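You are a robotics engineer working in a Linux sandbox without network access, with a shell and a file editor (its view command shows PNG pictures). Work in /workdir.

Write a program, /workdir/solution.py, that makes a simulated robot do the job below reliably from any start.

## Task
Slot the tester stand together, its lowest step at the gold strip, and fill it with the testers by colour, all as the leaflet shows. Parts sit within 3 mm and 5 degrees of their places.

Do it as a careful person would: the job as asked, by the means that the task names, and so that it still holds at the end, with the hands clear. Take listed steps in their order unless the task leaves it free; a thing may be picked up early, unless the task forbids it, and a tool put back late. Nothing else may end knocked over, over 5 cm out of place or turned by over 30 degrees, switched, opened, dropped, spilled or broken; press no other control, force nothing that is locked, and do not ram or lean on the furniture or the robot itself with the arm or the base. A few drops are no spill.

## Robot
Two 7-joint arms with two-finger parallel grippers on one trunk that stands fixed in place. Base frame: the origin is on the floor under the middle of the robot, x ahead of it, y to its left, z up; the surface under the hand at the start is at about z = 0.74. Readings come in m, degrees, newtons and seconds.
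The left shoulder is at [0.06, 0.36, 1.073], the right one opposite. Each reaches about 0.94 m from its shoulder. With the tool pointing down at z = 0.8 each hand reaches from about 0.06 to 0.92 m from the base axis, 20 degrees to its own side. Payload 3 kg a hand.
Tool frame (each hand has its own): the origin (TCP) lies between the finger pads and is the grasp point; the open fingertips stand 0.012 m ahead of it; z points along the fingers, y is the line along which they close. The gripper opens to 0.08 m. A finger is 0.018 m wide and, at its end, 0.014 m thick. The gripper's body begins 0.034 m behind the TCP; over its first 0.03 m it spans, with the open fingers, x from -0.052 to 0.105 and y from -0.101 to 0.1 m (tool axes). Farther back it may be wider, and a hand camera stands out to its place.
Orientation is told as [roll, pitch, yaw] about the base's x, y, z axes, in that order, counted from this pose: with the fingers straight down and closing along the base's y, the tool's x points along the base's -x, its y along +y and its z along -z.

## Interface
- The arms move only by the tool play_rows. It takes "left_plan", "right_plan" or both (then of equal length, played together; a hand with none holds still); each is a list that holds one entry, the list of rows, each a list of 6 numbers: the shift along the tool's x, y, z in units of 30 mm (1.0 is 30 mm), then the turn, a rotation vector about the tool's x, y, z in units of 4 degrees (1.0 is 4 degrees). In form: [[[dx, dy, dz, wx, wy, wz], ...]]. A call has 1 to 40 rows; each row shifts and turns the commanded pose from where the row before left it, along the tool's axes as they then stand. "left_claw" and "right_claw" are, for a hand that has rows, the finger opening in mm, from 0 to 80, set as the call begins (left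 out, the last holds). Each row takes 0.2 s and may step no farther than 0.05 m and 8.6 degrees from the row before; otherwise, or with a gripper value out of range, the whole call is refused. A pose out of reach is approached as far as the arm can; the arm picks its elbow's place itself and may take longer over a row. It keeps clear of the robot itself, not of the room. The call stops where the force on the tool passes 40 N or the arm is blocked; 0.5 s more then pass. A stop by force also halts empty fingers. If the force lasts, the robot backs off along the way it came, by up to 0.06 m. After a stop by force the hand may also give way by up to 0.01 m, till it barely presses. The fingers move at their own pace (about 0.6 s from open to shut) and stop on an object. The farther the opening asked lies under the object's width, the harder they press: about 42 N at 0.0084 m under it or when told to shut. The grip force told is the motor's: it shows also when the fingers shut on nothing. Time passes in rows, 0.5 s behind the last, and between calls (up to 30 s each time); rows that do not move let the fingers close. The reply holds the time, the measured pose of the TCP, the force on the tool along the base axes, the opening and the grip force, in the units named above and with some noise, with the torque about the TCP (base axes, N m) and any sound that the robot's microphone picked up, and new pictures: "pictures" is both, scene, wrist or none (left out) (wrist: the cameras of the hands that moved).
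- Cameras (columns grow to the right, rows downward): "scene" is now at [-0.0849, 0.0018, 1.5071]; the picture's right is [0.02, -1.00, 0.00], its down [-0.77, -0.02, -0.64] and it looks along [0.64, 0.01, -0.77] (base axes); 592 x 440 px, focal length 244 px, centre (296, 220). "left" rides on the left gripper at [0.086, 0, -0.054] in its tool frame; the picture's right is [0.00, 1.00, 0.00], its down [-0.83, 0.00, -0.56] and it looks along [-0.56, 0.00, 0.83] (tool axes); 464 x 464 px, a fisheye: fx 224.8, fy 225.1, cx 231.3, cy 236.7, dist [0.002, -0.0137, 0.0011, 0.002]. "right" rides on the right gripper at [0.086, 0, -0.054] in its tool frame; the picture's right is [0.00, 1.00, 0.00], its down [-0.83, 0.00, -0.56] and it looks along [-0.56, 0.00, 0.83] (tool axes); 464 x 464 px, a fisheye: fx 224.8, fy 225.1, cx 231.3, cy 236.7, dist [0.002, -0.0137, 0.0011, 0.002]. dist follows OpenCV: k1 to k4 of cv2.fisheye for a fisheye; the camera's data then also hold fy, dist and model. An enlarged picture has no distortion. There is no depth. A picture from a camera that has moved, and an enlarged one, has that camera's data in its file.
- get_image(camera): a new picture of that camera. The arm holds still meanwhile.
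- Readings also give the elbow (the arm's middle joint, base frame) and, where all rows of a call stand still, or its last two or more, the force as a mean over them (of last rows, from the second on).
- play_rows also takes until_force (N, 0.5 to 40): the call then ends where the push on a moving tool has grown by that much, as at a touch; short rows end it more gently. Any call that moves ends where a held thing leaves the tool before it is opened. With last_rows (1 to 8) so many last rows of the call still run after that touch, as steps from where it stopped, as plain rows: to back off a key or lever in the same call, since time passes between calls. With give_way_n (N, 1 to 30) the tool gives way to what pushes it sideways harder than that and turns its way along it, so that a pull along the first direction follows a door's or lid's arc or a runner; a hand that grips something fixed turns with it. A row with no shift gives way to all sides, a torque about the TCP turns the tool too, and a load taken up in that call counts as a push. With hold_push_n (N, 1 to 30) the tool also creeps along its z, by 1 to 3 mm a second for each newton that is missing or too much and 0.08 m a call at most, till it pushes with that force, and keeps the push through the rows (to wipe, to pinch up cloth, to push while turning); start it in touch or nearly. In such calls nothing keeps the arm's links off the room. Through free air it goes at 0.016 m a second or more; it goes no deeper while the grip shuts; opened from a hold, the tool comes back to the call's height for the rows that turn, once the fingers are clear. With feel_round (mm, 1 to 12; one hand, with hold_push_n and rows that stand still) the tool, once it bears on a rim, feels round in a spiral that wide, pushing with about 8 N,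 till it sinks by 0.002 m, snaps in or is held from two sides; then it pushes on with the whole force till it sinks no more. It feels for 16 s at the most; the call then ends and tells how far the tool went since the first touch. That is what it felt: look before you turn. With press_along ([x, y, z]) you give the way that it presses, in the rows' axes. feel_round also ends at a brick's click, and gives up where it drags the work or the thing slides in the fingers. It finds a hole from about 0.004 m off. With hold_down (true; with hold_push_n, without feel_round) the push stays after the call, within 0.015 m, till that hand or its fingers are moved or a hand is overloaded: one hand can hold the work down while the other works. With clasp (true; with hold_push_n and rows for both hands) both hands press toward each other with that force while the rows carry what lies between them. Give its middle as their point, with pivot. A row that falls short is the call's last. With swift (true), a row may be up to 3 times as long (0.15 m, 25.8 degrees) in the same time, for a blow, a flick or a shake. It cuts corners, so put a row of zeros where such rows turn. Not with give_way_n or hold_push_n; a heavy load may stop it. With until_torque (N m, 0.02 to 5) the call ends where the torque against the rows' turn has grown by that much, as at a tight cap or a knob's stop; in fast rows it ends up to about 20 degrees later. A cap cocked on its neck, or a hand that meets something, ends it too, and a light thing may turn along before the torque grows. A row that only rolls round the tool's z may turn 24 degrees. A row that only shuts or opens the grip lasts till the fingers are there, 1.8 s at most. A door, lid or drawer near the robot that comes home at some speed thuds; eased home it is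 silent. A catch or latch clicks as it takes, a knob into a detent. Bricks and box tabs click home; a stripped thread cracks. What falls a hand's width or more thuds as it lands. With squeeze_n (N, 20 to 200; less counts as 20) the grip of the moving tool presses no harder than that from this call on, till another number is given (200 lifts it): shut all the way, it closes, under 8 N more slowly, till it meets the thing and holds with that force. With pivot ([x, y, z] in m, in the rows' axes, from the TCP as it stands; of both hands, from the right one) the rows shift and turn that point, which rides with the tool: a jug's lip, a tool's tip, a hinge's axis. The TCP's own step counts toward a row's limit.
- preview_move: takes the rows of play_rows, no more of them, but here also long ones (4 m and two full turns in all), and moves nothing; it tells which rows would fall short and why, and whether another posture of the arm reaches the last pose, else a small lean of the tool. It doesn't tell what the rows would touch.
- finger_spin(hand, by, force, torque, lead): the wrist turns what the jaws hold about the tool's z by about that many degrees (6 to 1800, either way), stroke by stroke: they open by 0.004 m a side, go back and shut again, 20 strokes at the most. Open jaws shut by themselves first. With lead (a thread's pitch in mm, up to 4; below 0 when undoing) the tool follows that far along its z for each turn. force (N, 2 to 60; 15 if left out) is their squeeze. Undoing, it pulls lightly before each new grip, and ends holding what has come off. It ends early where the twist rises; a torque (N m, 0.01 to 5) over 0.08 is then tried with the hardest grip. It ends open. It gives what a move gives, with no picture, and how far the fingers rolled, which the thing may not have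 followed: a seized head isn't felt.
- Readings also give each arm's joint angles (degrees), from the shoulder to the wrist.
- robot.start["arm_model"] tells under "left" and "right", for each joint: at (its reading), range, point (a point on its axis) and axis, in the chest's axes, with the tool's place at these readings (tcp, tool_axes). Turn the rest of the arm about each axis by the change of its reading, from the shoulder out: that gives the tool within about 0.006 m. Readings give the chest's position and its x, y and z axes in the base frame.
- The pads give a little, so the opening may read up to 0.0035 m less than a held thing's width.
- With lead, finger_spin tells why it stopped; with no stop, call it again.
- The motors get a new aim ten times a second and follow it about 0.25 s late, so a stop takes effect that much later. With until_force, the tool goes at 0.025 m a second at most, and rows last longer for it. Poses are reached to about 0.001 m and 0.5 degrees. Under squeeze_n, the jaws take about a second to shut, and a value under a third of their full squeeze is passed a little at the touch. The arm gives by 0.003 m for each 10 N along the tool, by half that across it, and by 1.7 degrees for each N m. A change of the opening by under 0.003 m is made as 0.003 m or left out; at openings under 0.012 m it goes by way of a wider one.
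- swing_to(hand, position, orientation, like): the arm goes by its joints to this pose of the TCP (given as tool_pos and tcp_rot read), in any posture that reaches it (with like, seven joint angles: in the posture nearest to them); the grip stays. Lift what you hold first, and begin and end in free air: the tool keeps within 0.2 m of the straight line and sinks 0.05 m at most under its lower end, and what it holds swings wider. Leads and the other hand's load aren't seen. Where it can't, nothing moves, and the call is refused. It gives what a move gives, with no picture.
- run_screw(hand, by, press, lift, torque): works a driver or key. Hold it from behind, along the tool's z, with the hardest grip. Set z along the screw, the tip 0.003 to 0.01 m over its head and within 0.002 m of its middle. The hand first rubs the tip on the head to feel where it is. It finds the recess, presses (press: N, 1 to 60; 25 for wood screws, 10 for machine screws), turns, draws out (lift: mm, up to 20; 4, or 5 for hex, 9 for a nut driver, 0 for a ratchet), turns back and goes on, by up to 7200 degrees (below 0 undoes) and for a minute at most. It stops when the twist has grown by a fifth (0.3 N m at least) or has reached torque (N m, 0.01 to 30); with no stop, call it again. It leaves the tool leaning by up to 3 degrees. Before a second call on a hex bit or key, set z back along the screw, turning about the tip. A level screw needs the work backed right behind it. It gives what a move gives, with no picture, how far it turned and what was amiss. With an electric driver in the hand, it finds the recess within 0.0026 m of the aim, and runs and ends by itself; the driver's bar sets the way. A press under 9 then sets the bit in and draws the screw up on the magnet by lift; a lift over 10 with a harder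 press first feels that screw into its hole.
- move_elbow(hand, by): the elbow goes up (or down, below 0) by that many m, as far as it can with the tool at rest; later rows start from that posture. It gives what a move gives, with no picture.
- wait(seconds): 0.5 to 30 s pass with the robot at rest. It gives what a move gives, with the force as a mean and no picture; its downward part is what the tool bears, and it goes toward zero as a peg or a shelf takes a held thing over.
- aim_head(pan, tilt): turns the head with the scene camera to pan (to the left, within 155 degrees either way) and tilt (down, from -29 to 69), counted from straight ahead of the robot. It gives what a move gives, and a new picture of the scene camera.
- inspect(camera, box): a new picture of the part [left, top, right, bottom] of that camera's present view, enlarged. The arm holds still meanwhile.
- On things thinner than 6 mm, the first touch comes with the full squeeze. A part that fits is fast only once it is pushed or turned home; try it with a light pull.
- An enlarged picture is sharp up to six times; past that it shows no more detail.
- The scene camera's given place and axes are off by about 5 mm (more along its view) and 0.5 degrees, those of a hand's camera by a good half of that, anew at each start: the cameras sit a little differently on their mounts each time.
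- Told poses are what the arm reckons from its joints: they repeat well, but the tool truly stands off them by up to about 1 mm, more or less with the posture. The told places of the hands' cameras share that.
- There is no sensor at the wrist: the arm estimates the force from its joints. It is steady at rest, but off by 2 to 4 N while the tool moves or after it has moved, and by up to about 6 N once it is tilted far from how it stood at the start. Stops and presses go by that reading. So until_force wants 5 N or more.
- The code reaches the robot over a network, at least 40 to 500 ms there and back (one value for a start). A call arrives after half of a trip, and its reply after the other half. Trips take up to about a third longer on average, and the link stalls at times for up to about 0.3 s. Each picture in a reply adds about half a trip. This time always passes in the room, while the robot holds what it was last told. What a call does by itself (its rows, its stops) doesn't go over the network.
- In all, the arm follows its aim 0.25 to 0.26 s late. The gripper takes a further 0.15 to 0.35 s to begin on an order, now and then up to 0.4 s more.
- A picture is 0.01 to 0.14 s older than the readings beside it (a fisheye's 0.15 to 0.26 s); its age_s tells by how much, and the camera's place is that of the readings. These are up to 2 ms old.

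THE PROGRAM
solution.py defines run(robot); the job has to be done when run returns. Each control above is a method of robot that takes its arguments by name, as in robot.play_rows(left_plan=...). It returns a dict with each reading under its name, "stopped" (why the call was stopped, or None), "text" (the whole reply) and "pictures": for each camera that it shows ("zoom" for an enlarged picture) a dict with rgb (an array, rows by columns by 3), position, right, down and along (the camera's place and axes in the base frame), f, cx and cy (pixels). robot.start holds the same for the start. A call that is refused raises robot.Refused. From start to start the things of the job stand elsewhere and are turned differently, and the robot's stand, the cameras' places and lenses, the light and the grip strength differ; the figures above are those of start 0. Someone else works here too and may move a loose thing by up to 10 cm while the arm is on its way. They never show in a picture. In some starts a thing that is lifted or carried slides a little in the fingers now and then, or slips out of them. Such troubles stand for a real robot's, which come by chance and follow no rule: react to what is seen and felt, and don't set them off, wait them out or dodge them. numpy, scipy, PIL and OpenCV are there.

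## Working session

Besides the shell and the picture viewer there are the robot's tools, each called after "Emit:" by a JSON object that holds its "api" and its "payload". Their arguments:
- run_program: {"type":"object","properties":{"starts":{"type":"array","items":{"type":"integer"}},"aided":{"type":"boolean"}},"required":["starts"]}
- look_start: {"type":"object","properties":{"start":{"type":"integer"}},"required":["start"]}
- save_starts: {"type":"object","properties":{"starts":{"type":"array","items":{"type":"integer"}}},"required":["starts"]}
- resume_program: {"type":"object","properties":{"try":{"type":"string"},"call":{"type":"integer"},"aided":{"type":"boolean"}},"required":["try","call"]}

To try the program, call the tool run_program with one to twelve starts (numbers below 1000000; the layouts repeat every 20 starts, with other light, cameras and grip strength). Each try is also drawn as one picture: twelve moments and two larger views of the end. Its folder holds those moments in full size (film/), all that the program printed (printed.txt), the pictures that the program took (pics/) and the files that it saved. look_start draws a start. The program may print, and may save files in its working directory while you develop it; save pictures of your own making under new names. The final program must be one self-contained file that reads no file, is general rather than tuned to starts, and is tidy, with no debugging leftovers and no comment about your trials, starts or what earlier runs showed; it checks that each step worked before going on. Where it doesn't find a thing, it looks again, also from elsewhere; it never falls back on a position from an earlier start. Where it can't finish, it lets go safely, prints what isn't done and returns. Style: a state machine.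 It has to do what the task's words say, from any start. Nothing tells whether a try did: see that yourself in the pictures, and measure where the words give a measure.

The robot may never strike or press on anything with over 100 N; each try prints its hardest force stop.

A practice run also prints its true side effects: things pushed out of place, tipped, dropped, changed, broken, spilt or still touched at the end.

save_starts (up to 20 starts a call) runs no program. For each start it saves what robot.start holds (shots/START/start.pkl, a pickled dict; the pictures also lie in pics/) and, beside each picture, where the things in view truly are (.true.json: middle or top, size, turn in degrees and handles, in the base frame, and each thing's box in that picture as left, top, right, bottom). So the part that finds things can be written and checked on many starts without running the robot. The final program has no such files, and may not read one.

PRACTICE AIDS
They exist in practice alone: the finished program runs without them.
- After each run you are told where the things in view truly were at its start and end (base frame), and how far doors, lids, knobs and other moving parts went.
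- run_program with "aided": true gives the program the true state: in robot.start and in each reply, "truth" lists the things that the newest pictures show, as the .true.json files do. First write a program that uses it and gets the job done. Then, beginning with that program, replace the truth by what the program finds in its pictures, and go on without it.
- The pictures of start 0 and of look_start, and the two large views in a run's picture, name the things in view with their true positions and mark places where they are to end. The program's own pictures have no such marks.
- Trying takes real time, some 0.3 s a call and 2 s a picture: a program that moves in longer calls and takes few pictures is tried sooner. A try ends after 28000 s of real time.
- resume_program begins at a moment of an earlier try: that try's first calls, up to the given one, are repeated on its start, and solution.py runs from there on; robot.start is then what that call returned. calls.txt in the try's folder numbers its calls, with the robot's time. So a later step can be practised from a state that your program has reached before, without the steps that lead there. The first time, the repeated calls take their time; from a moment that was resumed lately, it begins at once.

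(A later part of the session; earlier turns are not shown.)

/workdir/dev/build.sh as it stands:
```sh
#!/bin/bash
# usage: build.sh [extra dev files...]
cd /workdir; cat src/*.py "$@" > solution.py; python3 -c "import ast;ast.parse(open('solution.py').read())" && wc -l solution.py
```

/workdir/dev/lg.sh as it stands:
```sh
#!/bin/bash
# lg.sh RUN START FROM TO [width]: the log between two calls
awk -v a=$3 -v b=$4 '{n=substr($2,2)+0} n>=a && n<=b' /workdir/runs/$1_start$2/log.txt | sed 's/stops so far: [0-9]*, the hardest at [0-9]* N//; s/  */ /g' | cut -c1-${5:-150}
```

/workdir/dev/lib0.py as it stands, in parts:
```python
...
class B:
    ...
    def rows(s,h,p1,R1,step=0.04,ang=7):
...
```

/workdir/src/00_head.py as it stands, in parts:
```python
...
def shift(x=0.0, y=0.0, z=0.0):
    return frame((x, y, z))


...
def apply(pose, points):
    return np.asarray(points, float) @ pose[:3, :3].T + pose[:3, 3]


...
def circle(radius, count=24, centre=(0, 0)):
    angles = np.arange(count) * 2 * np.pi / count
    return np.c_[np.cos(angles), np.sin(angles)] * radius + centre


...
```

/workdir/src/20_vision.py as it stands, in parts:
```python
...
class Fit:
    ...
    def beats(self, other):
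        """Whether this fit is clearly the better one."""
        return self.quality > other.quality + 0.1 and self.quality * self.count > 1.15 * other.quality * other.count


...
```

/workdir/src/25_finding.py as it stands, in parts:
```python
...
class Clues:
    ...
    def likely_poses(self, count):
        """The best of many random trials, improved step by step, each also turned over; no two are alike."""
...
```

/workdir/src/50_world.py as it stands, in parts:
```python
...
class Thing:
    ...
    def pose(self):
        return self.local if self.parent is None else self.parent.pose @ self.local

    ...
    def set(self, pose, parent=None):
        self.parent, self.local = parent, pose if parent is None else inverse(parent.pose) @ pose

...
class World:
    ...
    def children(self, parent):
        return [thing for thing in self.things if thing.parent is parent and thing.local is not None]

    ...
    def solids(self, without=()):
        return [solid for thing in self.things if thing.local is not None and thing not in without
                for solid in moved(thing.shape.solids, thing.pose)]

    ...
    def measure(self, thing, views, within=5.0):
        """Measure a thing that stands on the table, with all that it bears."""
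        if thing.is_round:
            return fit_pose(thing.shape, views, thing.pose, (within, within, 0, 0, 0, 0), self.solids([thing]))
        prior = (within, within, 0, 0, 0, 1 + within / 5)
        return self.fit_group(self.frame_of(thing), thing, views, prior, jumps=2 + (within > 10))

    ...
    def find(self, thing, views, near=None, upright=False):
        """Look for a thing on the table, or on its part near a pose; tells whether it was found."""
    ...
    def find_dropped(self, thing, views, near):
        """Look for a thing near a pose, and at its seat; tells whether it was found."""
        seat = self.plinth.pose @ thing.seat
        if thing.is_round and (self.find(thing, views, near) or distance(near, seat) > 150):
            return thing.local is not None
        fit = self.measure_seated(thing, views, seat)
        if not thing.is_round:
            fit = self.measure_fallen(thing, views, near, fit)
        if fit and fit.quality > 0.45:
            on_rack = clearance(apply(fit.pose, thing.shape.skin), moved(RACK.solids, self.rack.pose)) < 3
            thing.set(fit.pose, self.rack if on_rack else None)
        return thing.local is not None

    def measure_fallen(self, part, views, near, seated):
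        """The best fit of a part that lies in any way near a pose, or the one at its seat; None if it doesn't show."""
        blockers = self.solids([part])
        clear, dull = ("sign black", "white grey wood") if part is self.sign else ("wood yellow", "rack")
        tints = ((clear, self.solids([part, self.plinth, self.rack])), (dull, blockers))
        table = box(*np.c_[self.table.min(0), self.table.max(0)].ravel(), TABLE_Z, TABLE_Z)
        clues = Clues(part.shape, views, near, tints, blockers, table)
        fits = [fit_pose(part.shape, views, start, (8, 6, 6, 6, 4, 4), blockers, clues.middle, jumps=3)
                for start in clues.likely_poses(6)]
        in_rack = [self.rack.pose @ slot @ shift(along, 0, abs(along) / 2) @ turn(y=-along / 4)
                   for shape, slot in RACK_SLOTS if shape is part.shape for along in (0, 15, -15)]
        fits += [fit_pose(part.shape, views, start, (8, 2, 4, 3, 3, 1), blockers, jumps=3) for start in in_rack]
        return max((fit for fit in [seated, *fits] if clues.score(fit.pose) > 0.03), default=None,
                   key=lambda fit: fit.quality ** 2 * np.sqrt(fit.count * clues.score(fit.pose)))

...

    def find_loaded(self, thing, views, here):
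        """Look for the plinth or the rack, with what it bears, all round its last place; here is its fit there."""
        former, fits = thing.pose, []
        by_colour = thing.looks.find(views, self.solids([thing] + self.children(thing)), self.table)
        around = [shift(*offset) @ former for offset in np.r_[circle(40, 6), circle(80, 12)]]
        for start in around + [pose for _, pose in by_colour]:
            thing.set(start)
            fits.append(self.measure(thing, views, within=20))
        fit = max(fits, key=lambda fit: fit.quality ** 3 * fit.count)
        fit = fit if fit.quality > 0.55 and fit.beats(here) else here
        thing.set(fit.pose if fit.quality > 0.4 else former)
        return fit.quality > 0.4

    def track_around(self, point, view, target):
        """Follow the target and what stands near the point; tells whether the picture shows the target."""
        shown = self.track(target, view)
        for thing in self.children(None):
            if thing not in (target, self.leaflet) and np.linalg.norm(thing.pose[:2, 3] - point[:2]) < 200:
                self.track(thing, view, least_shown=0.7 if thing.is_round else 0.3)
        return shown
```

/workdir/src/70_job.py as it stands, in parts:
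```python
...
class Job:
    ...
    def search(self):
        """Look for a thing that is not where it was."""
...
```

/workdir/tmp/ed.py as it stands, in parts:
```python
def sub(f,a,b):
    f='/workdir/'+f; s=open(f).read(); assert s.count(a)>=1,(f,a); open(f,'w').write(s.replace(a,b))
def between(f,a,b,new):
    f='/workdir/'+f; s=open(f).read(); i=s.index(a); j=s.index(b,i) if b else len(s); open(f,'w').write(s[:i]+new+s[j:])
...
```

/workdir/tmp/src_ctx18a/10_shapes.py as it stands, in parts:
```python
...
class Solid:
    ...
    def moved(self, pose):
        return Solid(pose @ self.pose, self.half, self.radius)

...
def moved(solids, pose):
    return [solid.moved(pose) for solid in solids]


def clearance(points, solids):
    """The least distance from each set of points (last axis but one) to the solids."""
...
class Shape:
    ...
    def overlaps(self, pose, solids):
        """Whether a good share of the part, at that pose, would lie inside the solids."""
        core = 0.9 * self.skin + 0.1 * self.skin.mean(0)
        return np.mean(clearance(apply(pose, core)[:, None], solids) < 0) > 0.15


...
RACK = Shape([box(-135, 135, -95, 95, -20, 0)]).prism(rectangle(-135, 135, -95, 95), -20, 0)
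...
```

```bash
cd /workdir; cat src/60_planning.py
```

```text
# ---------------------------------------------------------------------------------------------------
# Planning: which arm, which grip, which way
# ---------------------------------------------------------------------------------------------------

LEAST_ROOM = 5.0    # degrees to a joint's end
LEAST_GAP = 3.0     # between the hand and what it must not touch; less for a thing that is hard to get at
RULED_OUT = -99.0
HOOK_LEANS = (35, 24, 15)  # of the hand that draws the plinth; the more it leans, the deeper it hooks into the slot
SEAT_TURNS = {0: 0.0, 12: 0.15, -12: 0.15, 24: 0.4, -24: 0.4}  # a tester goes in with the camera toward the gold strip


def hook_pose(lean):
    """The leaning tool with its fingertips' edges sunk into a slot that is 10 wide and runs along y."""
    angle = np.radians(2 * lean)
    return tool_pose((5 * np.cos(angle), 0, -5 * np.sin(angle)), 0, -lean) @ shift(9, 0, -12)


@dataclass
class Plan:
    """One thing's way: the arm takes it, turned by turn, with the grip, and sets it at the goal."""
    thing: Thing
    arm: Arm
    grip: Grip
    turn: float
    goal: np.ndarray = None  # on the plinth if seating, else in the base frame
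    seating: bool = False

    @property
    def pick(self):
        return self.thing.pose @ turn(z=self.turn) @ self.grip.tool

    def likeness(self, arm, grip, yaw):
        """0 for another arm, 1 for the same arm, 2 if it also takes the thing in the same way."""
        return (arm is self.arm) * (1 + (grip is self.grip and abs(yaw - self.turn) < 40))


class Planner:
    def __init__(self, world, arms):
        self.world, self.arms = world, arms

    def room(self, arm, poses):
        """The joints' room at each pose and on the way down to it, and the postures there."""
        poses = np.array(poses)
        joints, room = arm.chain.solve(np.concatenate([poses, raised(poses, 120)]))
        return room.reshape(2, -1).min(0), joints[:len(poses)]

    def rate(self, arm, poses, opening, solids, failures=0):
        """How well the arm can work at each pose, from 0 to 2; far below 0 where it can't."""
        room, joints = self.room(arm, poses)
        merits, reached = np.full(len(room), RULED_OUT), room > LEAST_ROOM
        if reached.any():
            solids = solids + [other.chain.upper_arm for other in self.arms if other is not arm]
            skins = spread(hand_skin(opening), np.array(poses)[reached])
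            gaps = np.minimum(clearance(skins, solids), arm.chain.limb_gaps(joints[reached], solids))
            across = np.maximum(-np.array(poses)[reached, 1, 3] * arm.outward - 80, 0)
            merit = np.minimum(room[reached], 30) / 30 + np.minimum(gaps, 15) / 15 - across / 250
            clear = (gaps > max(0, LEAST_GAP - failures / 2)) & (skins[..., 2].min(1) > TABLE_Z)
            merits[reached] = np.where(clear, merit, RULED_OUT)
        return merits

    def seat_goals(self, thing):
        """The poses on the plinth in which a thing may be seated, with their costs."""
        if thing.is_round:
            return [(thing.seat @ turn(z=90 + yaw), cost) for yaw, cost in SEAT_TURNS.items()]
        return [(thing.seat @ turn(z=yaw), yaw / 600) for yaw in thing.turns]

    def plan(self, thing, arms, goals, seating=False, ignoring=()):
        """The best plan that brings a thing to one of the goals, or None."""
        solids = self.world.solids([thing, thing.parent, *ignoring, *self.world.held()])
        base = self.world.plinth.pose if seating else np.eye(4)
        best, best_merit = None, RULED_OUT / 2
        for arm in arms:
            for grip in [grip for grip in thing.grips if grip.lying == thing.is_lying]:
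                picks = thing.picks(grip)
                takes = self.rate(arm, picks, grip.opening, solids, thing.failures)
                takes -= [angle_between(arm.aim, pick) / 500 for pick in picks]
                takes -= [sum(bad.likeness(arm, grip, yaw) for bad in thing.bad_plans) * 0.3 for yaw in thing.turns]
                puts = np.zeros(1)
                if goals and takes.max() > RULED_OUT / 2:
                    puts = self.rate(arm, [base @ goal @ grip.tool for goal, _ in goals], grip.release, solids)
                    puts -= [cost for _, cost in goals]
                merit = takes.max() + puts.max() - grip.cost - distance(arm.aim, picks[0]) / 3000
                if merit > best_merit:
                    goal = goals[puts.argmax()][0] if goals else None
                    best, best_merit = Plan(thing, arm, grip, thing.turns[takes.argmax()], goal, seating), merit
        return best

    def plan_seating(self, thing, arms, ignoring=()):
        if thing.is_lying and not thing.is_round:  # first a cheek is stood on the table; others change hands
            return self.plan(thing, arms, self.spare_goals(thing) if thing.shape is CHEEK else [], ignoring=ignoring)
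        return self.plan(thing, arms, self.seat_goals(thing), True, ignoring)

    def plan_held(self, thing, goals, seating):
        """The best way to set a thing at one of the goals as it sits in the fingers, or None."""
        arm, grip = thing.parent, thing.grip
        base = self.world.plinth.pose if seating else np.eye(4)
        poses = [base @ goal @ inverse(thing.local) for goal, _ in goals]
        merits = self.rate(arm, poses, grip.release, self.world.solids(self.world.held())) - [cost for _, cost in goals]
        return Plan(thing, arm, grip, 0, goals[merits.argmax()][0], seating) if merits.max() > RULED_OUT / 2 else None

    def is_clear(self, plan):
        solids = self.world.solids([plan.thing, plan.thing.parent])
        return self.rate(plan.arm, [plan.pick], plan.grip.opening, solids, plan.thing.failures)[0] > RULED_OUT

    def hand_space(self, plan):
        """Points on the hand where the plan takes its thing, and where it seats it."""
        poses = [plan.pick] + ([self.world.plinth.pose @ plan.goal @ plan.grip.tool] if plan.seating else [])
        return spread(hand_skin(plan.grip.opening), np.array(poses)).reshape(-1, 3)

    def seating_room(self, thing, arm, bases):
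        """The joints' room for seating a thing with the arm, at each pose of the plinth."""
        goals, grips = [goal for goal, _ in self.seat_goals(thing)], thing.upright_grips
        if thing.is_round:
            goals, grips = goals[:1], grips[:1]
        elif thing.local is not None and thing.parent not in self.arms and not thing.is_lying:
            grips = [grip for grip in grips if self.room(arm, thing.picks(grip))[0].max() > LEAST_ROOM]
        if not grips:
            return np.full(len(bases), RULED_OUT)
        poses = [base @ goal @ grip.tool for base in bases for goal in goals for grip in grips]
        return self.room(arm, poses)[0].reshape(len(bases), -1).max(1)

    def can_seat(self, thing, arm):
        """Whether the arm can work at the thing's seat, once no loose tester is in the way."""
        world, grips = self.world, thing.upright_grips
        poses = [world.plinth.pose @ goal @ grip.tool for goal, _ in self.seat_goals(thing) for grip in grips]
        solids = world.solids([thing, *world.loose_testers(), *world.held()])
        return self.rate(arm, poses, grips[0].release, solids).max() > RULED_OUT

    def spare_spots(self, thing, keep_clear):
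        """Free places on the table from where the thing can be taken again later, with their costs."""
        world = self.world
        spots = grid(np.arange(320, 720, 25), np.arange(-600, 601, 25), (0,) if thing.is_round else (0, 90))
        spots = [shift(x, y, TABLE_Z) @ turn(z=yaw) for x, y, yaw in spots]
        width = 2 if thing.is_round and thing.is_lying else 1
        skins = spread(thing.shape.skin[::6] * (width, width, 0) + (0, 0, 15), np.array(spots))
        gaps = clearance(skins, world.solids([thing]))
        if len(keep_clear):
            gaps = np.minimum(gaps, cKDTree(keep_clear[:, :2]).query(skins[..., :2])[0].min(1))
        takers = [thing.parent] if thing is world.sign else [arm for arm in self.arms if self.can_seat(thing, arm)]
        reach = [min(distance(spot, frame(arm.chain.shoulder)) for arm in takers or self.arms) for spot in spots]
        tried = [bad.goal for bad in thing.bad_plans if bad.goal is not None and not bad.seating]
        costs = np.maximum(np.array(reach) - 700, 0) / 50 - np.minimum(gaps, 70) / 40
        costs += [np.interp(distance(spot, thing.pose), (0, 60, 800), (2, 0, 1)) for spot in spots]
        costs += [sum(2 * (distance(spot, goal) < 100) for goal in tried) for spot in spots]
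        margin = 20 if thing.is_round else 70
        free = [i for i in np.argsort(costs) if gaps[i] > 22 and world.on_table(skins[i, ::4], margin)]
        return [(spots[i], costs[i]) for i in free[:40]]

    def rests(self, thing):
        """The ways in which a thing can rest on the table, with their costs."""
        yaws = (0, 90, 180, 270) if thing.is_round else (0, 180)
        rests = [(shift(z=-thing.shape.skin[:, 2].min()) @ turn(z=yaw), 0) for yaw in yaws]
        if thing is self.world.brace:  # held by its edges, it can only be laid flat
            rests += [(shift(z=3) @ turn(z=yaw) @ turn(x=roll) @ shift(z=-20), 3) for yaw in yaws for roll in (90, -90)]
        if thing.is_round and thing.is_lying:  # one that can't be stood up yet is laid where it can
            rests += [(turn(z=yaw) @ thing.fallen.rest, 5) for yaw in range(0, 360, 45)]
        if thing.parent in self.arms:  # as a last resort, it is set down as it hangs in the fingers
            hang = frame(axes=thing.pose[:3, :3])
            rests += [(raised(hang, -apply(hang, thing.shape.skin)[:, 2].min()), 12)]
        return rests

    def spare_goals(self, thing, keep_clear=()):
        """The poses in which a thing may be set down on the table, with their costs."""
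        spots, rests = self.spare_spots(thing, keep_clear), self.rests(thing)
        goals = [(spot @ rest, spot_cost + rest_cost) for spot, spot_cost in spots for rest, rest_cost in rests]
        poses = np.array([goal for goal, _ in goals]).reshape(-1, 4, 4)
        again = np.array([thing.shape is CHEEK or thing.is_round and tilt_of(pose) > 45 for pose in poses], bool)
        eases = np.zeros(len(poses))
        if again.any():
            eases[again] = self.retaking(thing, poses[again])
        return [(goal, cost - ease) for (goal, cost), ease in zip(goals, eases)]

    def retaking(self, thing, poses):
        """How well a thing can be taken at each pose: a cheek to seat it, a lying tester to stand it up."""
        solids, merits = self.world.solids([thing, *self.world.held()]), [np.full(len(poses), -10.0)]
        seat = self.world.plinth.pose @ thing.seat
        for arm in self.arms:
            if thing.is_round:
                grips = [grip for grip in thing.grips if grip.lying][:1]
            else:
                grips = [grip for grip in thing.upright_grips if self.room(arm, [seat @ grip.tool])[0] > LEAST_ROOM]
            merits += [self.rate(arm, poses @ grip.tool, grip.opening, solids) - grip.cost for grip in grips]
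        return np.max(merits, 0)

    def plinth_way(self, goal, hook=None):
        """Points that the plinth covers on its way to a pose, with the hand that draws it by the hook."""
        start, points = self.world.plinth.pose, slab(-135, 135, -112, 112, -14, 15)
        poses = [shift(*(share * (goal - start)[:3, 3])) @ start for share in np.linspace(0, 1, 8)]
        if hook is not None:
            points = np.r_[points, apply(hook, hand_skin(80))]
        return spread(points, np.array(poses)).reshape(-1, 3)

    def workplace(self):
        """The nearest pose to which the plinth can be drawn so that all the seats are in reach; None if it is there."""
        world = self.world
        fixed = world.solids([world.plinth, *world.children(world.plinth), *world.testers])
        offsets = sorted(grid(np.arange(-300, 101, 20), np.arange(-160, 161, 20)), key=np.linalg.norm)
        bases = [shift(*offset) @ world.plinth.pose for offset in offsets]
        least = min(12.0, clearance(self.plinth_way(bases[0]), fixed) - 2)
        bases = bases[:1] + [base for base in bases[1:] if world.on_table(apply(base, border(135, 112, 0)[::5]), 5)
                             and clearance(self.plinth_way(base), fixed) > least]
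        best, best_room = None, RULED_OUT
        for batch in [bases[:1]] + [bases[k:k + 25] for k in range(1, len(bases), 25)]:
            rooms = np.min([np.max([self.seating_room(thing, arm, batch) for arm in self.arms], 0)
                            for thing in world.waiting()], 0)
            for base, room in zip(batch, rooms):
                if room > best_room + 1:
                    best, best_room = base, room
                if room > (LEAST_ROOM + 4 if base is bases[0] else LEAST_ROOM + 12):
                    return None if base is bases[0] else base
        return None if best is bases[0] else best

    def plan_drag(self, goal, arms):
        """The arm and the tool's pose on the plinth for drawing it to a pose by one of its slots, or two Nones."""
        plinth = self.world.plinth
        y = 5 + np.copysign(23, (inverse(plinth.pose) @ goal)[1, 3])  # a finger lies against the slot's leading end
        for lean, ignoring in product(HOOK_LEANS, ((), self.world.loose_testers())):
            hooks = np.array([shift(x, y) @ turn(z=yaw) @ hook_pose(lean)
                              for x in (-CHEEK_X, CHEEK_X) for yaw in (0, 180)])
            solids = self.world.solids([plinth, *ignoring])
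            merits = np.array([sum(self.rate(arm, base @ hooks, 80, solids) for base in (plinth.pose, goal))
                               for arm in arms])
            arm, hook = np.unravel_index(merits.argmax(), merits.shape)
            if merits.max() > RULED_OUT / 2:
                return arms[arm], hooks[hook]
        return None, None

    def meeting(self, part):
        """The pose at which a hand offers a part to the other one, such that their forearms don't cross."""
        outward, grip = part.parent.outward, part.grip
        yaw = 90 if not grip.lying else 30 if grip.tool[1, 3] * outward > 0 else 70
        attitude = turn(z=180) @ turn(x=-outward * 90) if part in self.world.shelves else turn(z=-outward * yaw)
        return shift(470, 0, 1020 if grip.lying else 960) @ attitude @ inverse(part.local)

    def viewpoint(self, arm, point, yaw, height):
        """A pose within reach from which the hand's camera, turned by yaw from the arm's bearing, sees the point."""
        way = np.array(point[:2]) - arm.chain.shoulder[:2]
        yaw += np.degrees(np.arctan2(way[1], way[0]))
        spots = [point[:2] - unit(way) * back for back in range(0, 400, 20)]
        poses = [tool_pose((*spot, TABLE_Z + height), yaw, -10) @ shift(x=-25) for spot in spots]
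        return poses[int(np.argmax(np.minimum(self.rate(arm, poses, 80, self.world.solids()), 1.4)))]

    def route(self, arm, goal):
        """The lowest clear way over to the goal: the pose to rise to, and for each swing its poses and last posture."""
        held = self.world.children(arm)
        loads = [apply(thing.local, thing.shape.skin) for thing in held]
        skin = np.concatenate([hand_skin(round(arm.gap))[::3], *loads])
        solids = self.world.solids(held)
        for other in self.arms:
            if other is not arm:
                solids += other.solids
        shares = np.linspace(0, 1, 25)
        best, best_gap = None, -np.inf
        for stations in self.ways(arm, goal):
            joints = np.concatenate([a + shares[:, None] * (b - a) for (_, a), (_, b) in zip(stations, stations[1:])])
            tools = arm.chain.forward(joints)[0]
            skins = spread(skin, tools)
            gaps = np.minimum(clearance(skins, solids), skins[..., 2].min(1) - TABLE_Z)
            gaps = np.minimum(gaps, arm.chain.limb_gaps(joints, solids))
            gap = (gaps - np.interp(np.linspace(0, 1, len(gaps)), (0, 0.2, 0.8, 1), (18, 35, 35, 18))).min()
            if gap > best_gap:
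                best, best_gap = (stations, joints, tools), gap
            if gap > 0:
                break
        stations, joints, tools = best
        swings = []
        for first, (end, last) in zip(range(0, len(tools), 25), stations[1:]):
            leg = tools[first:first + 25, :3, 3]
            strays = np.linalg.norm(leg - leg[0] - shares[:, None] * (leg[-1] - leg[0]), axis=1).max() > 150
            if strays or leg[:, 2].min() < min(leg[0, 2], leg[-1, 2]) - 35:
                swings.append((tools[first + 3:first + 13:3], joints[first + 12]))
                first += 12
            swings.append(([*tools[first + 3:first - first % 25 + 24:3], end], last))
        return stations[0][0], swings

    def ways(self, arm, goal):
        """Ever higher ways to the goal, straight or by way of the arm's own side, as lists of (pose, posture)."""
        heights = np.arange(min(arm.aim[2, 3], goal[2, 3]) // 25 * 25, 1250, 25)
        columns = []
        for pose, guess in ((arm.aim, arm.joints), (goal, None)):
            poses = [raised(pose, max(0, height - pose[2, 3])) for height in heights]
            joints, room = arm.chain.solve(poses, guess)
            highest = np.maximum.accumulate(np.where(room > 2, np.arange(len(poses)), 0))
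            columns.append([(poses[k], joints[k]) for k in highest])
        for height, start, end in zip(heights, *columns):
            yield [start, end]
            if height > 1050:
                hub = frame((420, 0.5 * arm.chain.shoulder[1], height), end[0][:3, :3])
                joints, room = arm.chain.solve([hub], end[1])
                if room[0] > 2:
                    yield [start, (hub, joints[0]), end]
```

```bash
cd /workdir; cat > tmp/e20a.py <<'EOF'
exec(open('/workdir/tmp/ed.py').read())
between(W,'        if fit.quality < 0.6 and not thing.is_round:\n            wide','        mistaken = standing_tester','''        if fit.quality < 0.6 and not thing.is_round:
            wide = self.measure(thing, [view], within=16)
            fit = wide if wide.beats(fit) else fit
        if fit.quality < 0.75 and thing in self.shelves:  # or one pocket for the next
            fit = self.measure_all_round(thing, [view], fit)
''')
EOF
cat tmp/ed.py; cat tmp/slips2.py | head -40; grep -n "def beats" -A6 src/20_vision.py
```

```text
def sub(f,a,b):
    f='/workdir/'+f; s=open(f).read(); assert s.count(a)>=1,(f,a); open(f,'w').write(s.replace(a,b))
def between(f,a,b,new):
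    f='/workdir/'+f; s=open(f).read(); i=s.index(a); j=s.index(b,i) if b else len(s); open(f,'w').write(s[:i]+new+s[j:])
H,S,V,F,K,A,W,P,J=['src/'+n+'.py' for n in('00_head','10_shapes','20_vision','25_finding','30_kinematics','40_arms','50_world','60_planning','70_job')]
D='dev/log.py'
import glob,re,os
for d in sorted(glob.glob('runs/0*_start*')):
    f=d+'/log.txt'
    if not os.path.exists(f): continue
    L=[l for l in open(f).read().split('\n') if '  fit ' not in l]
    if len(L)<400: continue
    name=None; seq=None
    def flush():
        if seq and len(seq)>2 and min(g for g,_ in seq)<seq[0][0]-2.5: print(d[5:],name,' '.join('%.0f@%.0f'%(g,z-seq[0][1]) for g,z in seq[:7]))
    for l in L:
        m=re.search(r'STATE take (.*?) (left|right) turn',l)
        if m: flush(); name=m.group(1); side=m.group(2)[0]; seq=None
        m=re.search(r'(play_|swing) ([lr]) \d+ (\{.*?\})? *\[(.*?)\].*gap ([\d.]+)',l)
        if m and name and m.group(2)==side and re.search('dropper|spray',name):
            z=float(m.group(4).split()[2]); g=float(m.group(5))
            if m.group(3) and "claw': 0.0" in m.group(3): seq=[(g,z)]
            elif m.group(3) and 'claw' in m.group(3): flush(); seq=None
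            elif seq is not None: seq.append((g,z))
128:    def beats(self, other):
129-        """Whether this fit is clearly the better one."""
130-        return self.quality > other.quality + 0.1 and self.quality * self.count > 1.15 * other.quality * other.count
131-
132-
133-def edge_profiles(view, pixels, normals, reach):
134-    """The strength (0 to 1) of edges found across each expected edge, and their exact offsets."""
```

```bash
cd /workdir; cat > tmp/e20a.py <<'EOF'
exec(open('/workdir/tmp/ed.py').read())
between(W,'        if fit.quality < 0.6 and not thing.is_round:\n            wide','        mistaken = standing_tester','''        if fit.quality < 0.6 and not thing.is_round:
            wide = self.measure(thing, [view], within=16)
            fit = wide if wide.beats(fit) else fit
        if fit.quality < 0.75 and thing in self.shelves:  # one pocket may have been taken for the next
            fit = self.measure_all_round(thing, [view], fit)
''')
between(W,'    def find_loaded(','    def track_around','''    def measure_all_round(self, thing, views, here):
        """The best fit of a thing, with what it bears, all round its last place; here is its fit at that place."""
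        former, blockers, fits = thing.pose, self.solids([thing] + self.children(thing)), []
        around = [shift(*offset) @ former for offset in np.r_[circle(40, 6), circle(80, 12)]]
        for start in around + [pose for _, pose in thing.looks.find(views, blockers, self.table)]:
            thing.set(start)
            fits.append(self.measure(thing, views, within=20))
        thing.set(former)
        fits = [fit for fit in fits if not thing.shape.overlaps(fit.pose, blockers)]
        fit = max(fits, key=lambda fit: fit.quality ** 3 * fit.count, default=here)
        return fit if fit.quality > 0.55 and fit.beats(here) else here

    def find_loaded(self, base, views, here):
        """Look for the plinth or the rack, with what it bears; tells whether it was found."""
        fit = self.measure_all_round(base, views, here)
        if fit.quality > 0.4:
            base.set(fit.pose)
        return fit.quality > 0.4

''')
sub(W,'''            on_rack = clearance(apply(fit.pose, thing.shape.skin), moved(RACK.solids, self.rack.pose)) < 3
            thing.set(fit.pose, self.rack if on_rack else None)
        return thing.local is not None
''','''            thing.set(fit.pose, self.rack if self.gap_to_rack(thing, fit.pose) < 3 else None)
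        return thing.local is not None

    def gap_to_rack(self, thing, pose):
        """How far the thing at that pose is from the rack; below 0 where it reaches into it."""
        return clearance(apply(pose, thing.shape.skin), moved(RACK.solids, self.rack.pose))
''')
sub(W,'''                for start in clues.likely_poses(6)]
''','''                for start in clues.likely_poses(6)]
        fits = [fit for fit in fits if self.gap_to_rack(part, fit.pose) > -6]  # only a slot lets it in
''')
EOF
cp -r src tmp/src_ctx20a; python3 tmp/e20a.py; diff -r src tmp/src_ctx20a | head -90; awk 'length>120' src/*.py
```

```text
diff -r src/50_world.py tmp/src_ctx20a/50_world.py
348c348,349
<             thing.set(fit.pose, self.rack if self.gap_to_rack(thing, fit.pose) < 3 else None)
---
>             on_rack = clearance(apply(fit.pose, thing.shape.skin), moved(RACK.solids, self.rack.pose)) < 3
>             thing.set(fit.pose, self.rack if on_rack else None)
351,354d351
<     def gap_to_rack(self, thing, pose):
<         """How far the thing at that pose is from the rack; below 0 where it reaches into it."""
<         return clearance(apply(pose, thing.shape.skin), moved(RACK.solids, self.rack.pose))
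< 
364d360
<         fits = [fit for fit in fits if self.gap_to_rack(part, fit.pose) > -6]  # only a slot lets it in
386,387d381
<         if fit.quality < 0.75 and thing in self.shelves:  # one pocket may have been taken for the next
<             fit = self.measure_all_round(thing, [view], fit)
398,400c392,395
<     def measure_all_round(self, thing, views, here):
<         """The best fit of a thing, with what it bears, all round its last place; here is its fit at that place."""
<         former, blockers, fits = thing.pose, self.solids([thing] + self.children(thing)), []
---
>     def find_loaded(self, thing, views, here):
>         """Look for the plinth or the rack, with what it bears, all round its last place; here is its fit there."""
>         former, fits = thing.pose, []
>         by_colour = thing.looks.find(views, self.solids([thing] + self.children(thing)), self.table)
402c397
<         for start in around + [pose for _, pose in thing.looks.find(views, blockers, self.table)]:
---
>         for start in around + [pose for _, pose in by_colour]:
405,414c400,402
<         thing.set(former)
<         fits = [fit for fit in fits if not thing.shape.overlaps(fit.pose, blockers)]
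<         fit = max(fits, key=lambda fit: fit.quality ** 3 * fit.count, default=here)
<         return fit if fit.quality > 0.55 and fit.beats(here) else here
< 
<     def find_loaded(self, base, views, here):
<         """Look for the plinth or the rack, with what it bears; tells whether it was found."""
<         fit = self.measure_all_round(base, views, here)
<         if fit.quality > 0.4:
<             base.set(fit.pose)
---
>         fit = max(fits, key=lambda fit: fit.quality ** 3 * fit.count)
>         fit = fit if fit.quality > 0.55 and fit.beats(here) else here
>         thing.set(fit.pose if fit.quality > 0.4 else former)
```

```bash
cd /workdir; cat > tmp/slipstat.py <<'EOF'
import glob,re,os,collections
C=collections.Counter(); n=0; ns=0; rows=[]
for d in sorted(glob.glob('runs/0*_start*')):
    f=d+'/log.txt'; s=int(d.split('start')[1])
    if not os.path.exists(f) or s<100: continue
    L=[l for l in open(f).read().split('\n') if '  fit ' not in l]
    if len(L)<400 or not L[0].strip().startswith('0.0'): continue
    n+=1; name=None; seen=[]
    for l in L:
        m=re.search(r'STATE (take|put) (.*?) (left|right) turn',l)
        if m: name=m.group(2)
        if 'STATE hand_over' in l: name='header sign'
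        if re.search('DROPPED|left the tool',l):
            m=re.search('DROPPED (.*?) (True|False)',l); k=m.group(1) if m else name
            if k not in seen: seen.append(k)
    for k in seen: C[k.split()[-1]]+=1
    ns+=bool(seen)
    if 'header sign' in seen: rows.append((d,open(d+'/printed.txt').read()[:60].strip(),[re.sub(' +',' ',l)[:110] for l in L if 'DROPPED header' in l][:1]))
print(n,ns,C)
for r in rows: print(r)
EOF
python3 tmp/slipstat.py
```

```text
156 38 Counter({'shelf': 23, 'pot': 17, 'dropper': 6, 'brace': 6, 'spray': 4, 'sign': 3})
('runs/042_start321', 'The stand is built and filled.', ['200.8 #120 DROPPED header sign True [ 711. -284.7 754.8 3.6 4.1 16.3]'])
('runs/050_start340', 'Not done: blue dropper', ['191.1 #89 DROPPED header sign True [ 677. -342.4 749.7 -5.6 -2.1 179.4]'])
('runs/056_start364', 'The stand is built and filled.', ['162.0 #89 DROPPED header sign True [ 588.7 -415.5 754.7 -4.8 3.8 -1.2]'])
```

```bash
cd /workdir; cat > tmp/e20b.py <<'EOF'
exec(open('/workdir/tmp/ed.py').read())
sub(W,'''        fits = [fit for fit in fits if self.gap_to_rack(part, fit.pose) > -6]  # only a slot lets it in
''','''        # It can reach into the rack only through a slot, and there it can't lean.
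        fits = [fit for fit in fits if self.gap_to_rack(part, fit.pose) > -6 or abs(fit.pose[2, 1]) < 0.17]
''')
EOF
python3 tmp/e20b.py; cat dev/resume.sh; cat dev/parts_only.py; grep -n "" runs/063_start402/calls.txt | sed -n '86,92p' | cut -c1-150; sed -n '134,139p' runs/063_start400/calls.txt | cut -c1-150; dev/resume.sh runs/063_start400 136 dev/parts_only.py
```

```text
#!/bin/bash
# usage: resume.sh runs/NNN_startS CALL [extra dev files]  -> builds a solution.py that goes on from that 'choose'
cd /workdir; python3 -c "import sys;print('RESUME=%r'%open('$1/job_%03d.pkl'%$2,'rb').read())" > tmp/resume_state.py; shift; shift; dev/build.sh dev/log.py tmp/resume_state.py "$@"
_waiting=World.waiting
def waiting(self):
    w=_waiting(self)
    return w if (w and not w[0].is_round) else []
World.waiting=waiting
86:86 158.5 s play_rows
87:87 160.0 s play_rows
88:88 161.8 s wait
89:89 163.6 s play_rows
90:90 164.5 s play_rows
91:91 168.0 s swing_to
92:92 169.2 s play_rows
134 245.2 s play_rows
135 247.5 s play_rows
136 248.8 s play_rows
137 250.1 s swing_to
138 251.4 s play_rows
139 253.1 s swing_to
2377 solution.py
```

Emit:
{"api": "resume_program", "payload": {"try": "063_start400", "call": 136, "aided": true}}

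```text
start 400: the program ran to its end; ended at 390 s after 84 calls; force stops 0; side effects: none; picture: runs/064_start400/film.png
truly, at the start (base frame, m): stand plinth middle [0.588, -0.025, 0.753], turned -7.0 degrees; stepped cheek middle [0.635, -0.192, 0.82], turned 0.0 degrees; stepped cheek middle [0.634, -0.242, 0.82], turned 0.0 degrees; cross brace middle [0.634, -0.292, 0.766], turned 0.0 degrees; header sign middle [0.634, -0.342, 0.801], turned 0.0 degrees; tester pot middle [0.379, -0.223, 0.76], turned 20.0 degrees; tester pot middle [0.343, 0.102, 0.76], turned 78.0 degrees; tester pot middle [0.343, -0.374, 0.76], turned -153.0 degrees; pot shelf middle [0.561, 0.3, 0.746], turned 3.0 degrees; tester dropper middle [0.482, 0.5, 0.784], turned 134.0 degrees; tester dropper middle [0.405, -0.32, 0.784], turned -160.0 degrees; tester dropper middle [0.408, 0.093, 0.784], turned 99.0 degrees; tester dropper middle [0.409, -0.04, 0.784], turned -175.0 degrees; bottle shelf middle [0.566, 0.216, 0.746], turned 0.0 degrees; tester spray middle [0.394, 0.018, 0.784], turned -60.0 degrees; tester spray middle [0.588, -0.447, 0.784], turned 37.0 degrees
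truly, at the end (base frame, m): stand plinth middle [0.588, -0.025, 0.753], turned -7.0 degrees; stepped cheek middle [0.482, -0.006, 0.826], turned 83.0 degrees; stepped cheek middle [0.696, -0.034, 0.826], turned 83.0 degrees; cross brace middle [0.59, -0.015, 0.797], turned -7.0 degrees; header sign middle [0.6, 0.066, 0.92], turned 173.0 degrees; tester pot middle [0.379, -0.223, 0.76], turned 20.0 degrees; tester pot middle [0.343, 0.102, 0.76], turned 78.0 degrees; tester pot middle [0.343, -0.374, 0.76], turned -153.0 degrees; pot shelf middle [0.58, -0.092, 0.792], turned -7.0 degrees; tester dropper middle [0.482, 0.5, 0.784], turned 134.0 degrees; tester dropper middle [0.405, -0.32, 0.784], turned -160.0 degrees; tester dropper middle [0.408, 0.093, 0.784], turned 99.0 degrees; tester dropper middle [0.409, -0.04, 0.784], turned -175.0 degrees; bottle shelf middle [0.595, 0.022, 0.856], turned -7.0 degrees; tester spray middle [0.394, 0.018, 0.784], turned -60.0 degrees; tester spray middle [0.588, -0.447, 0.784], turned 37.0 degrees
Not done: pink spray, purple spray, teal spray, black spray, brown dropper, red dropper, orange dropper, blue dropper, white pot, yellow pot, green pot
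```

```bash
cd /workdir; dev/lg.sh 064 400 136 146 150 | grep -v "LOOK\|SPRAY\|DROPPER\|POT " | grep -v "pr 20.*q 0.[0-4]" | head -50; dev/resume.sh runs/063_start402 88 dev/parts_only.py
```

```text
248.8 #136 STATE choose
248.8 #136 STATE take pot shelf left turn 180 grip [1] seating True
251.4 #137 play_ l 3 {'left_claw': 35.0} [528.6 297.9 859.4] [ 0. 0. -87.3] F [-0.7 -0.7 -1. ] gap 33.9 
251.4 #137 fit group1 pr 5.0 d [ -6.6 -13.5 -0. -0. -0. 0.1] q 0.37 356 1.0
251.4 #137 fit group1 pr 1 d [-0.9 -1. 0. 0. 0. 1.9] q 0.16 356 1.0
251.4 #137 fit group1 pr 16 d [-25.2 -13.5 -0. 0. -0. 0.1] q 0.58 356 1.0
251.4 #137 fit POT_SHELF pr 5 d [-3.5 0. -0. 0. 0. 0.8] q 0.99 356 1.0
251.4 #137 fit group1 pr 20 d [-49.4 -15.4 -0. 0. 0. 0. ] q 0.99 356 1.0
251.4 #137 fit group1 pr 20 d [ 22.5 -50.6 -0. -0. 0. -2.4] q 0.73 334 0.9
251.4 #137 fit group1 pr 20 d [26.6 22.5 0. 0. -0. -4.5] q 0.70 286 1.0
251.4 #137 fit group1 pr 20 d [ -9.4 -17.4 -0. 0. 0. 0. ] q 0.99 356 1.0
251.4 #137 fit group1 pr 20 d [-18.2 23.1 -0. 0. 0. 0. ] q 0.99 356 1.0
251.4 #137 fit group1 pr 20 d [ 44.1 -17. -0. -0. -0. -2.4] q 0.73 334 0.9
251.4 #137 fit group1 pr 20 d [ 4.7 -4.4 -0. -0. 0. -2.4] q 0.73 334 0.9
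251.4 #137 fit group1 pr 20 d [-0. 0. -0. 0. 0. 0.] q 0.99 356 1.0
251.4 #137 fit group1 pr 5.0 d [-0.2 0.1 0. 0. -0. -0. ] q 1.00 318 1.0
251.4 #137 fit group1 pr 5.0 d [-0.3 0.2 -0. 0. 0. 0. ] q 0.95 367 0.9
251.4 #137 STATE failed pot shelf
251.4 #137 STATE choose
251.4 #137 STATE take pot shelf left turn 180 grip [0] seating True
255.7 #138 swing l 0 [504.2 283.6 860.6] [ 0.1 0. -87.3] F [ 1.4 -0.1 -0.6] gap 33.9 
257.0 #139 play_ l 3 {'left_claw': 35.0} [504.5 283.6 860.5] [ 0. 0. -87.3] F [ 1.4 -0.1 -0.6] gap 33.9 
257.0 #139 fit group1 pr 5.0 d [ 0.4 -0.1 -0. 0. 0. -0. ] q 0.99 356 1.0
257.0 #139 fit group1 pr 5.0 d [ 0.5 0.1 0. 0. -0. -0. ] q 1.00 310 1.0
257.0 #139 fit group1 pr 5.0 d [ 0.5 -0.1 -0. 0. -0. -0. ] q 0.99 388 1.0
259.0 #140 play_ l 4 [505.3 282.9 792.8] [ 0.1 0. -87.3] F [-0.3 -1.2 0.2] gap 33.9 
261.1 #141 play_ l 1 {'until_force': 10} [504.8 283.1 757.4] [ 0. 0. -87.3] F [0.1 0.1 0.6] gap 33.9 
262.4 #142 play_ l 1 {'left_claw': 0.0} [504.8 283.2 757.3] [ 0. 0. -87.3] F [0.1 0.1 0.7] gap 25.9 
263.7 #143 play_ l 3 [504. 283.6 781.9] [ 0.1 0. -87.3] F [ 1.2 0.3 -1.9] gap 25.9 
263.7 #143 STATE put pot shelf left turn 180 grip [0] seating True
265.4 #144 play_ l 4 [504.3 283. 949.5] [ 0. 0. -87.3] F [ 0.5 -1.1 -0.3] gap 25.9 
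268.3 #145 swing l 0 [610.6 -97. 949.6] [ -0.1 0. -97.1] F [ 1. -0.2 -0.1] gap 25.9 
269.4 #146 play_ l 2 [610.8 -96.7 949.8] [ -0.1 0. -97.1] F [ 1. -0.3 -0.1] gap 25.9 
269.4 #146 fit group18 pr 5.0 d [ 1. 0.3 0. 0. 0. -0.1] q 0.82 904 0.9
269.4 #146 fit POT_SHELF pr 1.2 d [-1.2 1.1 -0.7 0.1 0.2 -0.1] q 0.86 312 0.9
269.4 #146 fit group18 pr 1.2 d [ 0. 0. 0. 0. 0. -0.] q 0.82 904 0.9
2377 solution.py
```

Emit:
{"api": "resume_program", "payload": {"try": "063_start402", "call": 88, "aided": true}}

```text
start 402: the program ran to its end; ended at 387 s after 129 calls; force stops 0; side effects: none; picture: runs/065_start402/film.png
truly, at the start (base frame, m): stand plinth middle [0.591, 0.016, 0.753], turned -101.0 degrees; stepped cheek middle [0.59, -0.181, 0.82], turned 2.0 degrees; stepped cheek middle [0.592, -0.231, 0.82], turned 2.0 degrees; cross brace middle [0.594, -0.281, 0.766], turned 2.0 degrees; header sign middle [0.596, -0.331, 0.801], turned 2.0 degrees; tester pot middle [0.433, -0.407, 0.76], turned -12.0 degrees; tester pot middle [0.34, 0.242, 0.76], turned -74.0 degrees; tester pot middle [0.373, -0.21, 0.76], turned 105.0 degrees; pot shelf middle [0.589, 0.322, 0.746], turned -1.0 degrees; tester dropper middle [0.413, 0.209, 0.784], turned -92.0 degrees; tester dropper middle [0.642, -0.395, 0.784], turned -61.0 degrees; tester dropper middle [0.346, -0.117, 0.784], turned 28.0 degrees; tester dropper middle [0.413, -0.121, 0.784], turned 5.0 degrees; bottle shelf middle [0.589, 0.222, 0.746], turned 2.0 degrees; tester spray middle [0.41, -0.046, 0.784], turned -177.0 degrees; tester spray middle [0.513, -0.436, 0.784], turned -116.0 degrees
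truly, at the end (base frame, m): stand plinth middle [0.591, 0.016, 0.753], turned -101.0 degrees; stepped cheek middle [0.618, 0.121, 0.826], turned -11.0 degrees; stepped cheek middle [0.575, -0.091, 0.826], turned -11.0 degrees; cross brace middle [0.601, 0.014, 0.797], turned -101.0 degrees; header sign middle [0.681, -0.003, 0.92], turned 78.0 degrees; tester pot middle [0.433, -0.407, 0.76], turned -12.0 degrees; tester pot middle [0.34, 0.242, 0.76], turned -74.0 degrees; tester pot middle [0.373, -0.21, 0.76], turned 105.0 degrees; pot shelf middle [0.525, 0.029, 0.792], turned 79.0 degrees; tester dropper middle [0.413, 0.209, 0.784], turned -92.0 degrees; tester dropper middle [0.642, -0.395, 0.784], turned -61.0 degrees; tester dropper middle [0.346, -0.117, 0.784], turned 28.0 degrees; tester dropper middle [0.413, -0.121, 0.784], turned 5.0 degrees; bottle shelf middle [0.638, 0.006, 0.856], turned 78.0 degrees; tester spray middle [0.41, -0.046, 0.784], turned -177.0 degrees; tester spray middle [0.513, -0.436, 0.784], turned -116.0 degrees
Not done: pink spray, purple spray, teal spray, black spray, brown dropper, red dropper, orange dropper, blue dropper, white pot, yellow pot, green pot
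```

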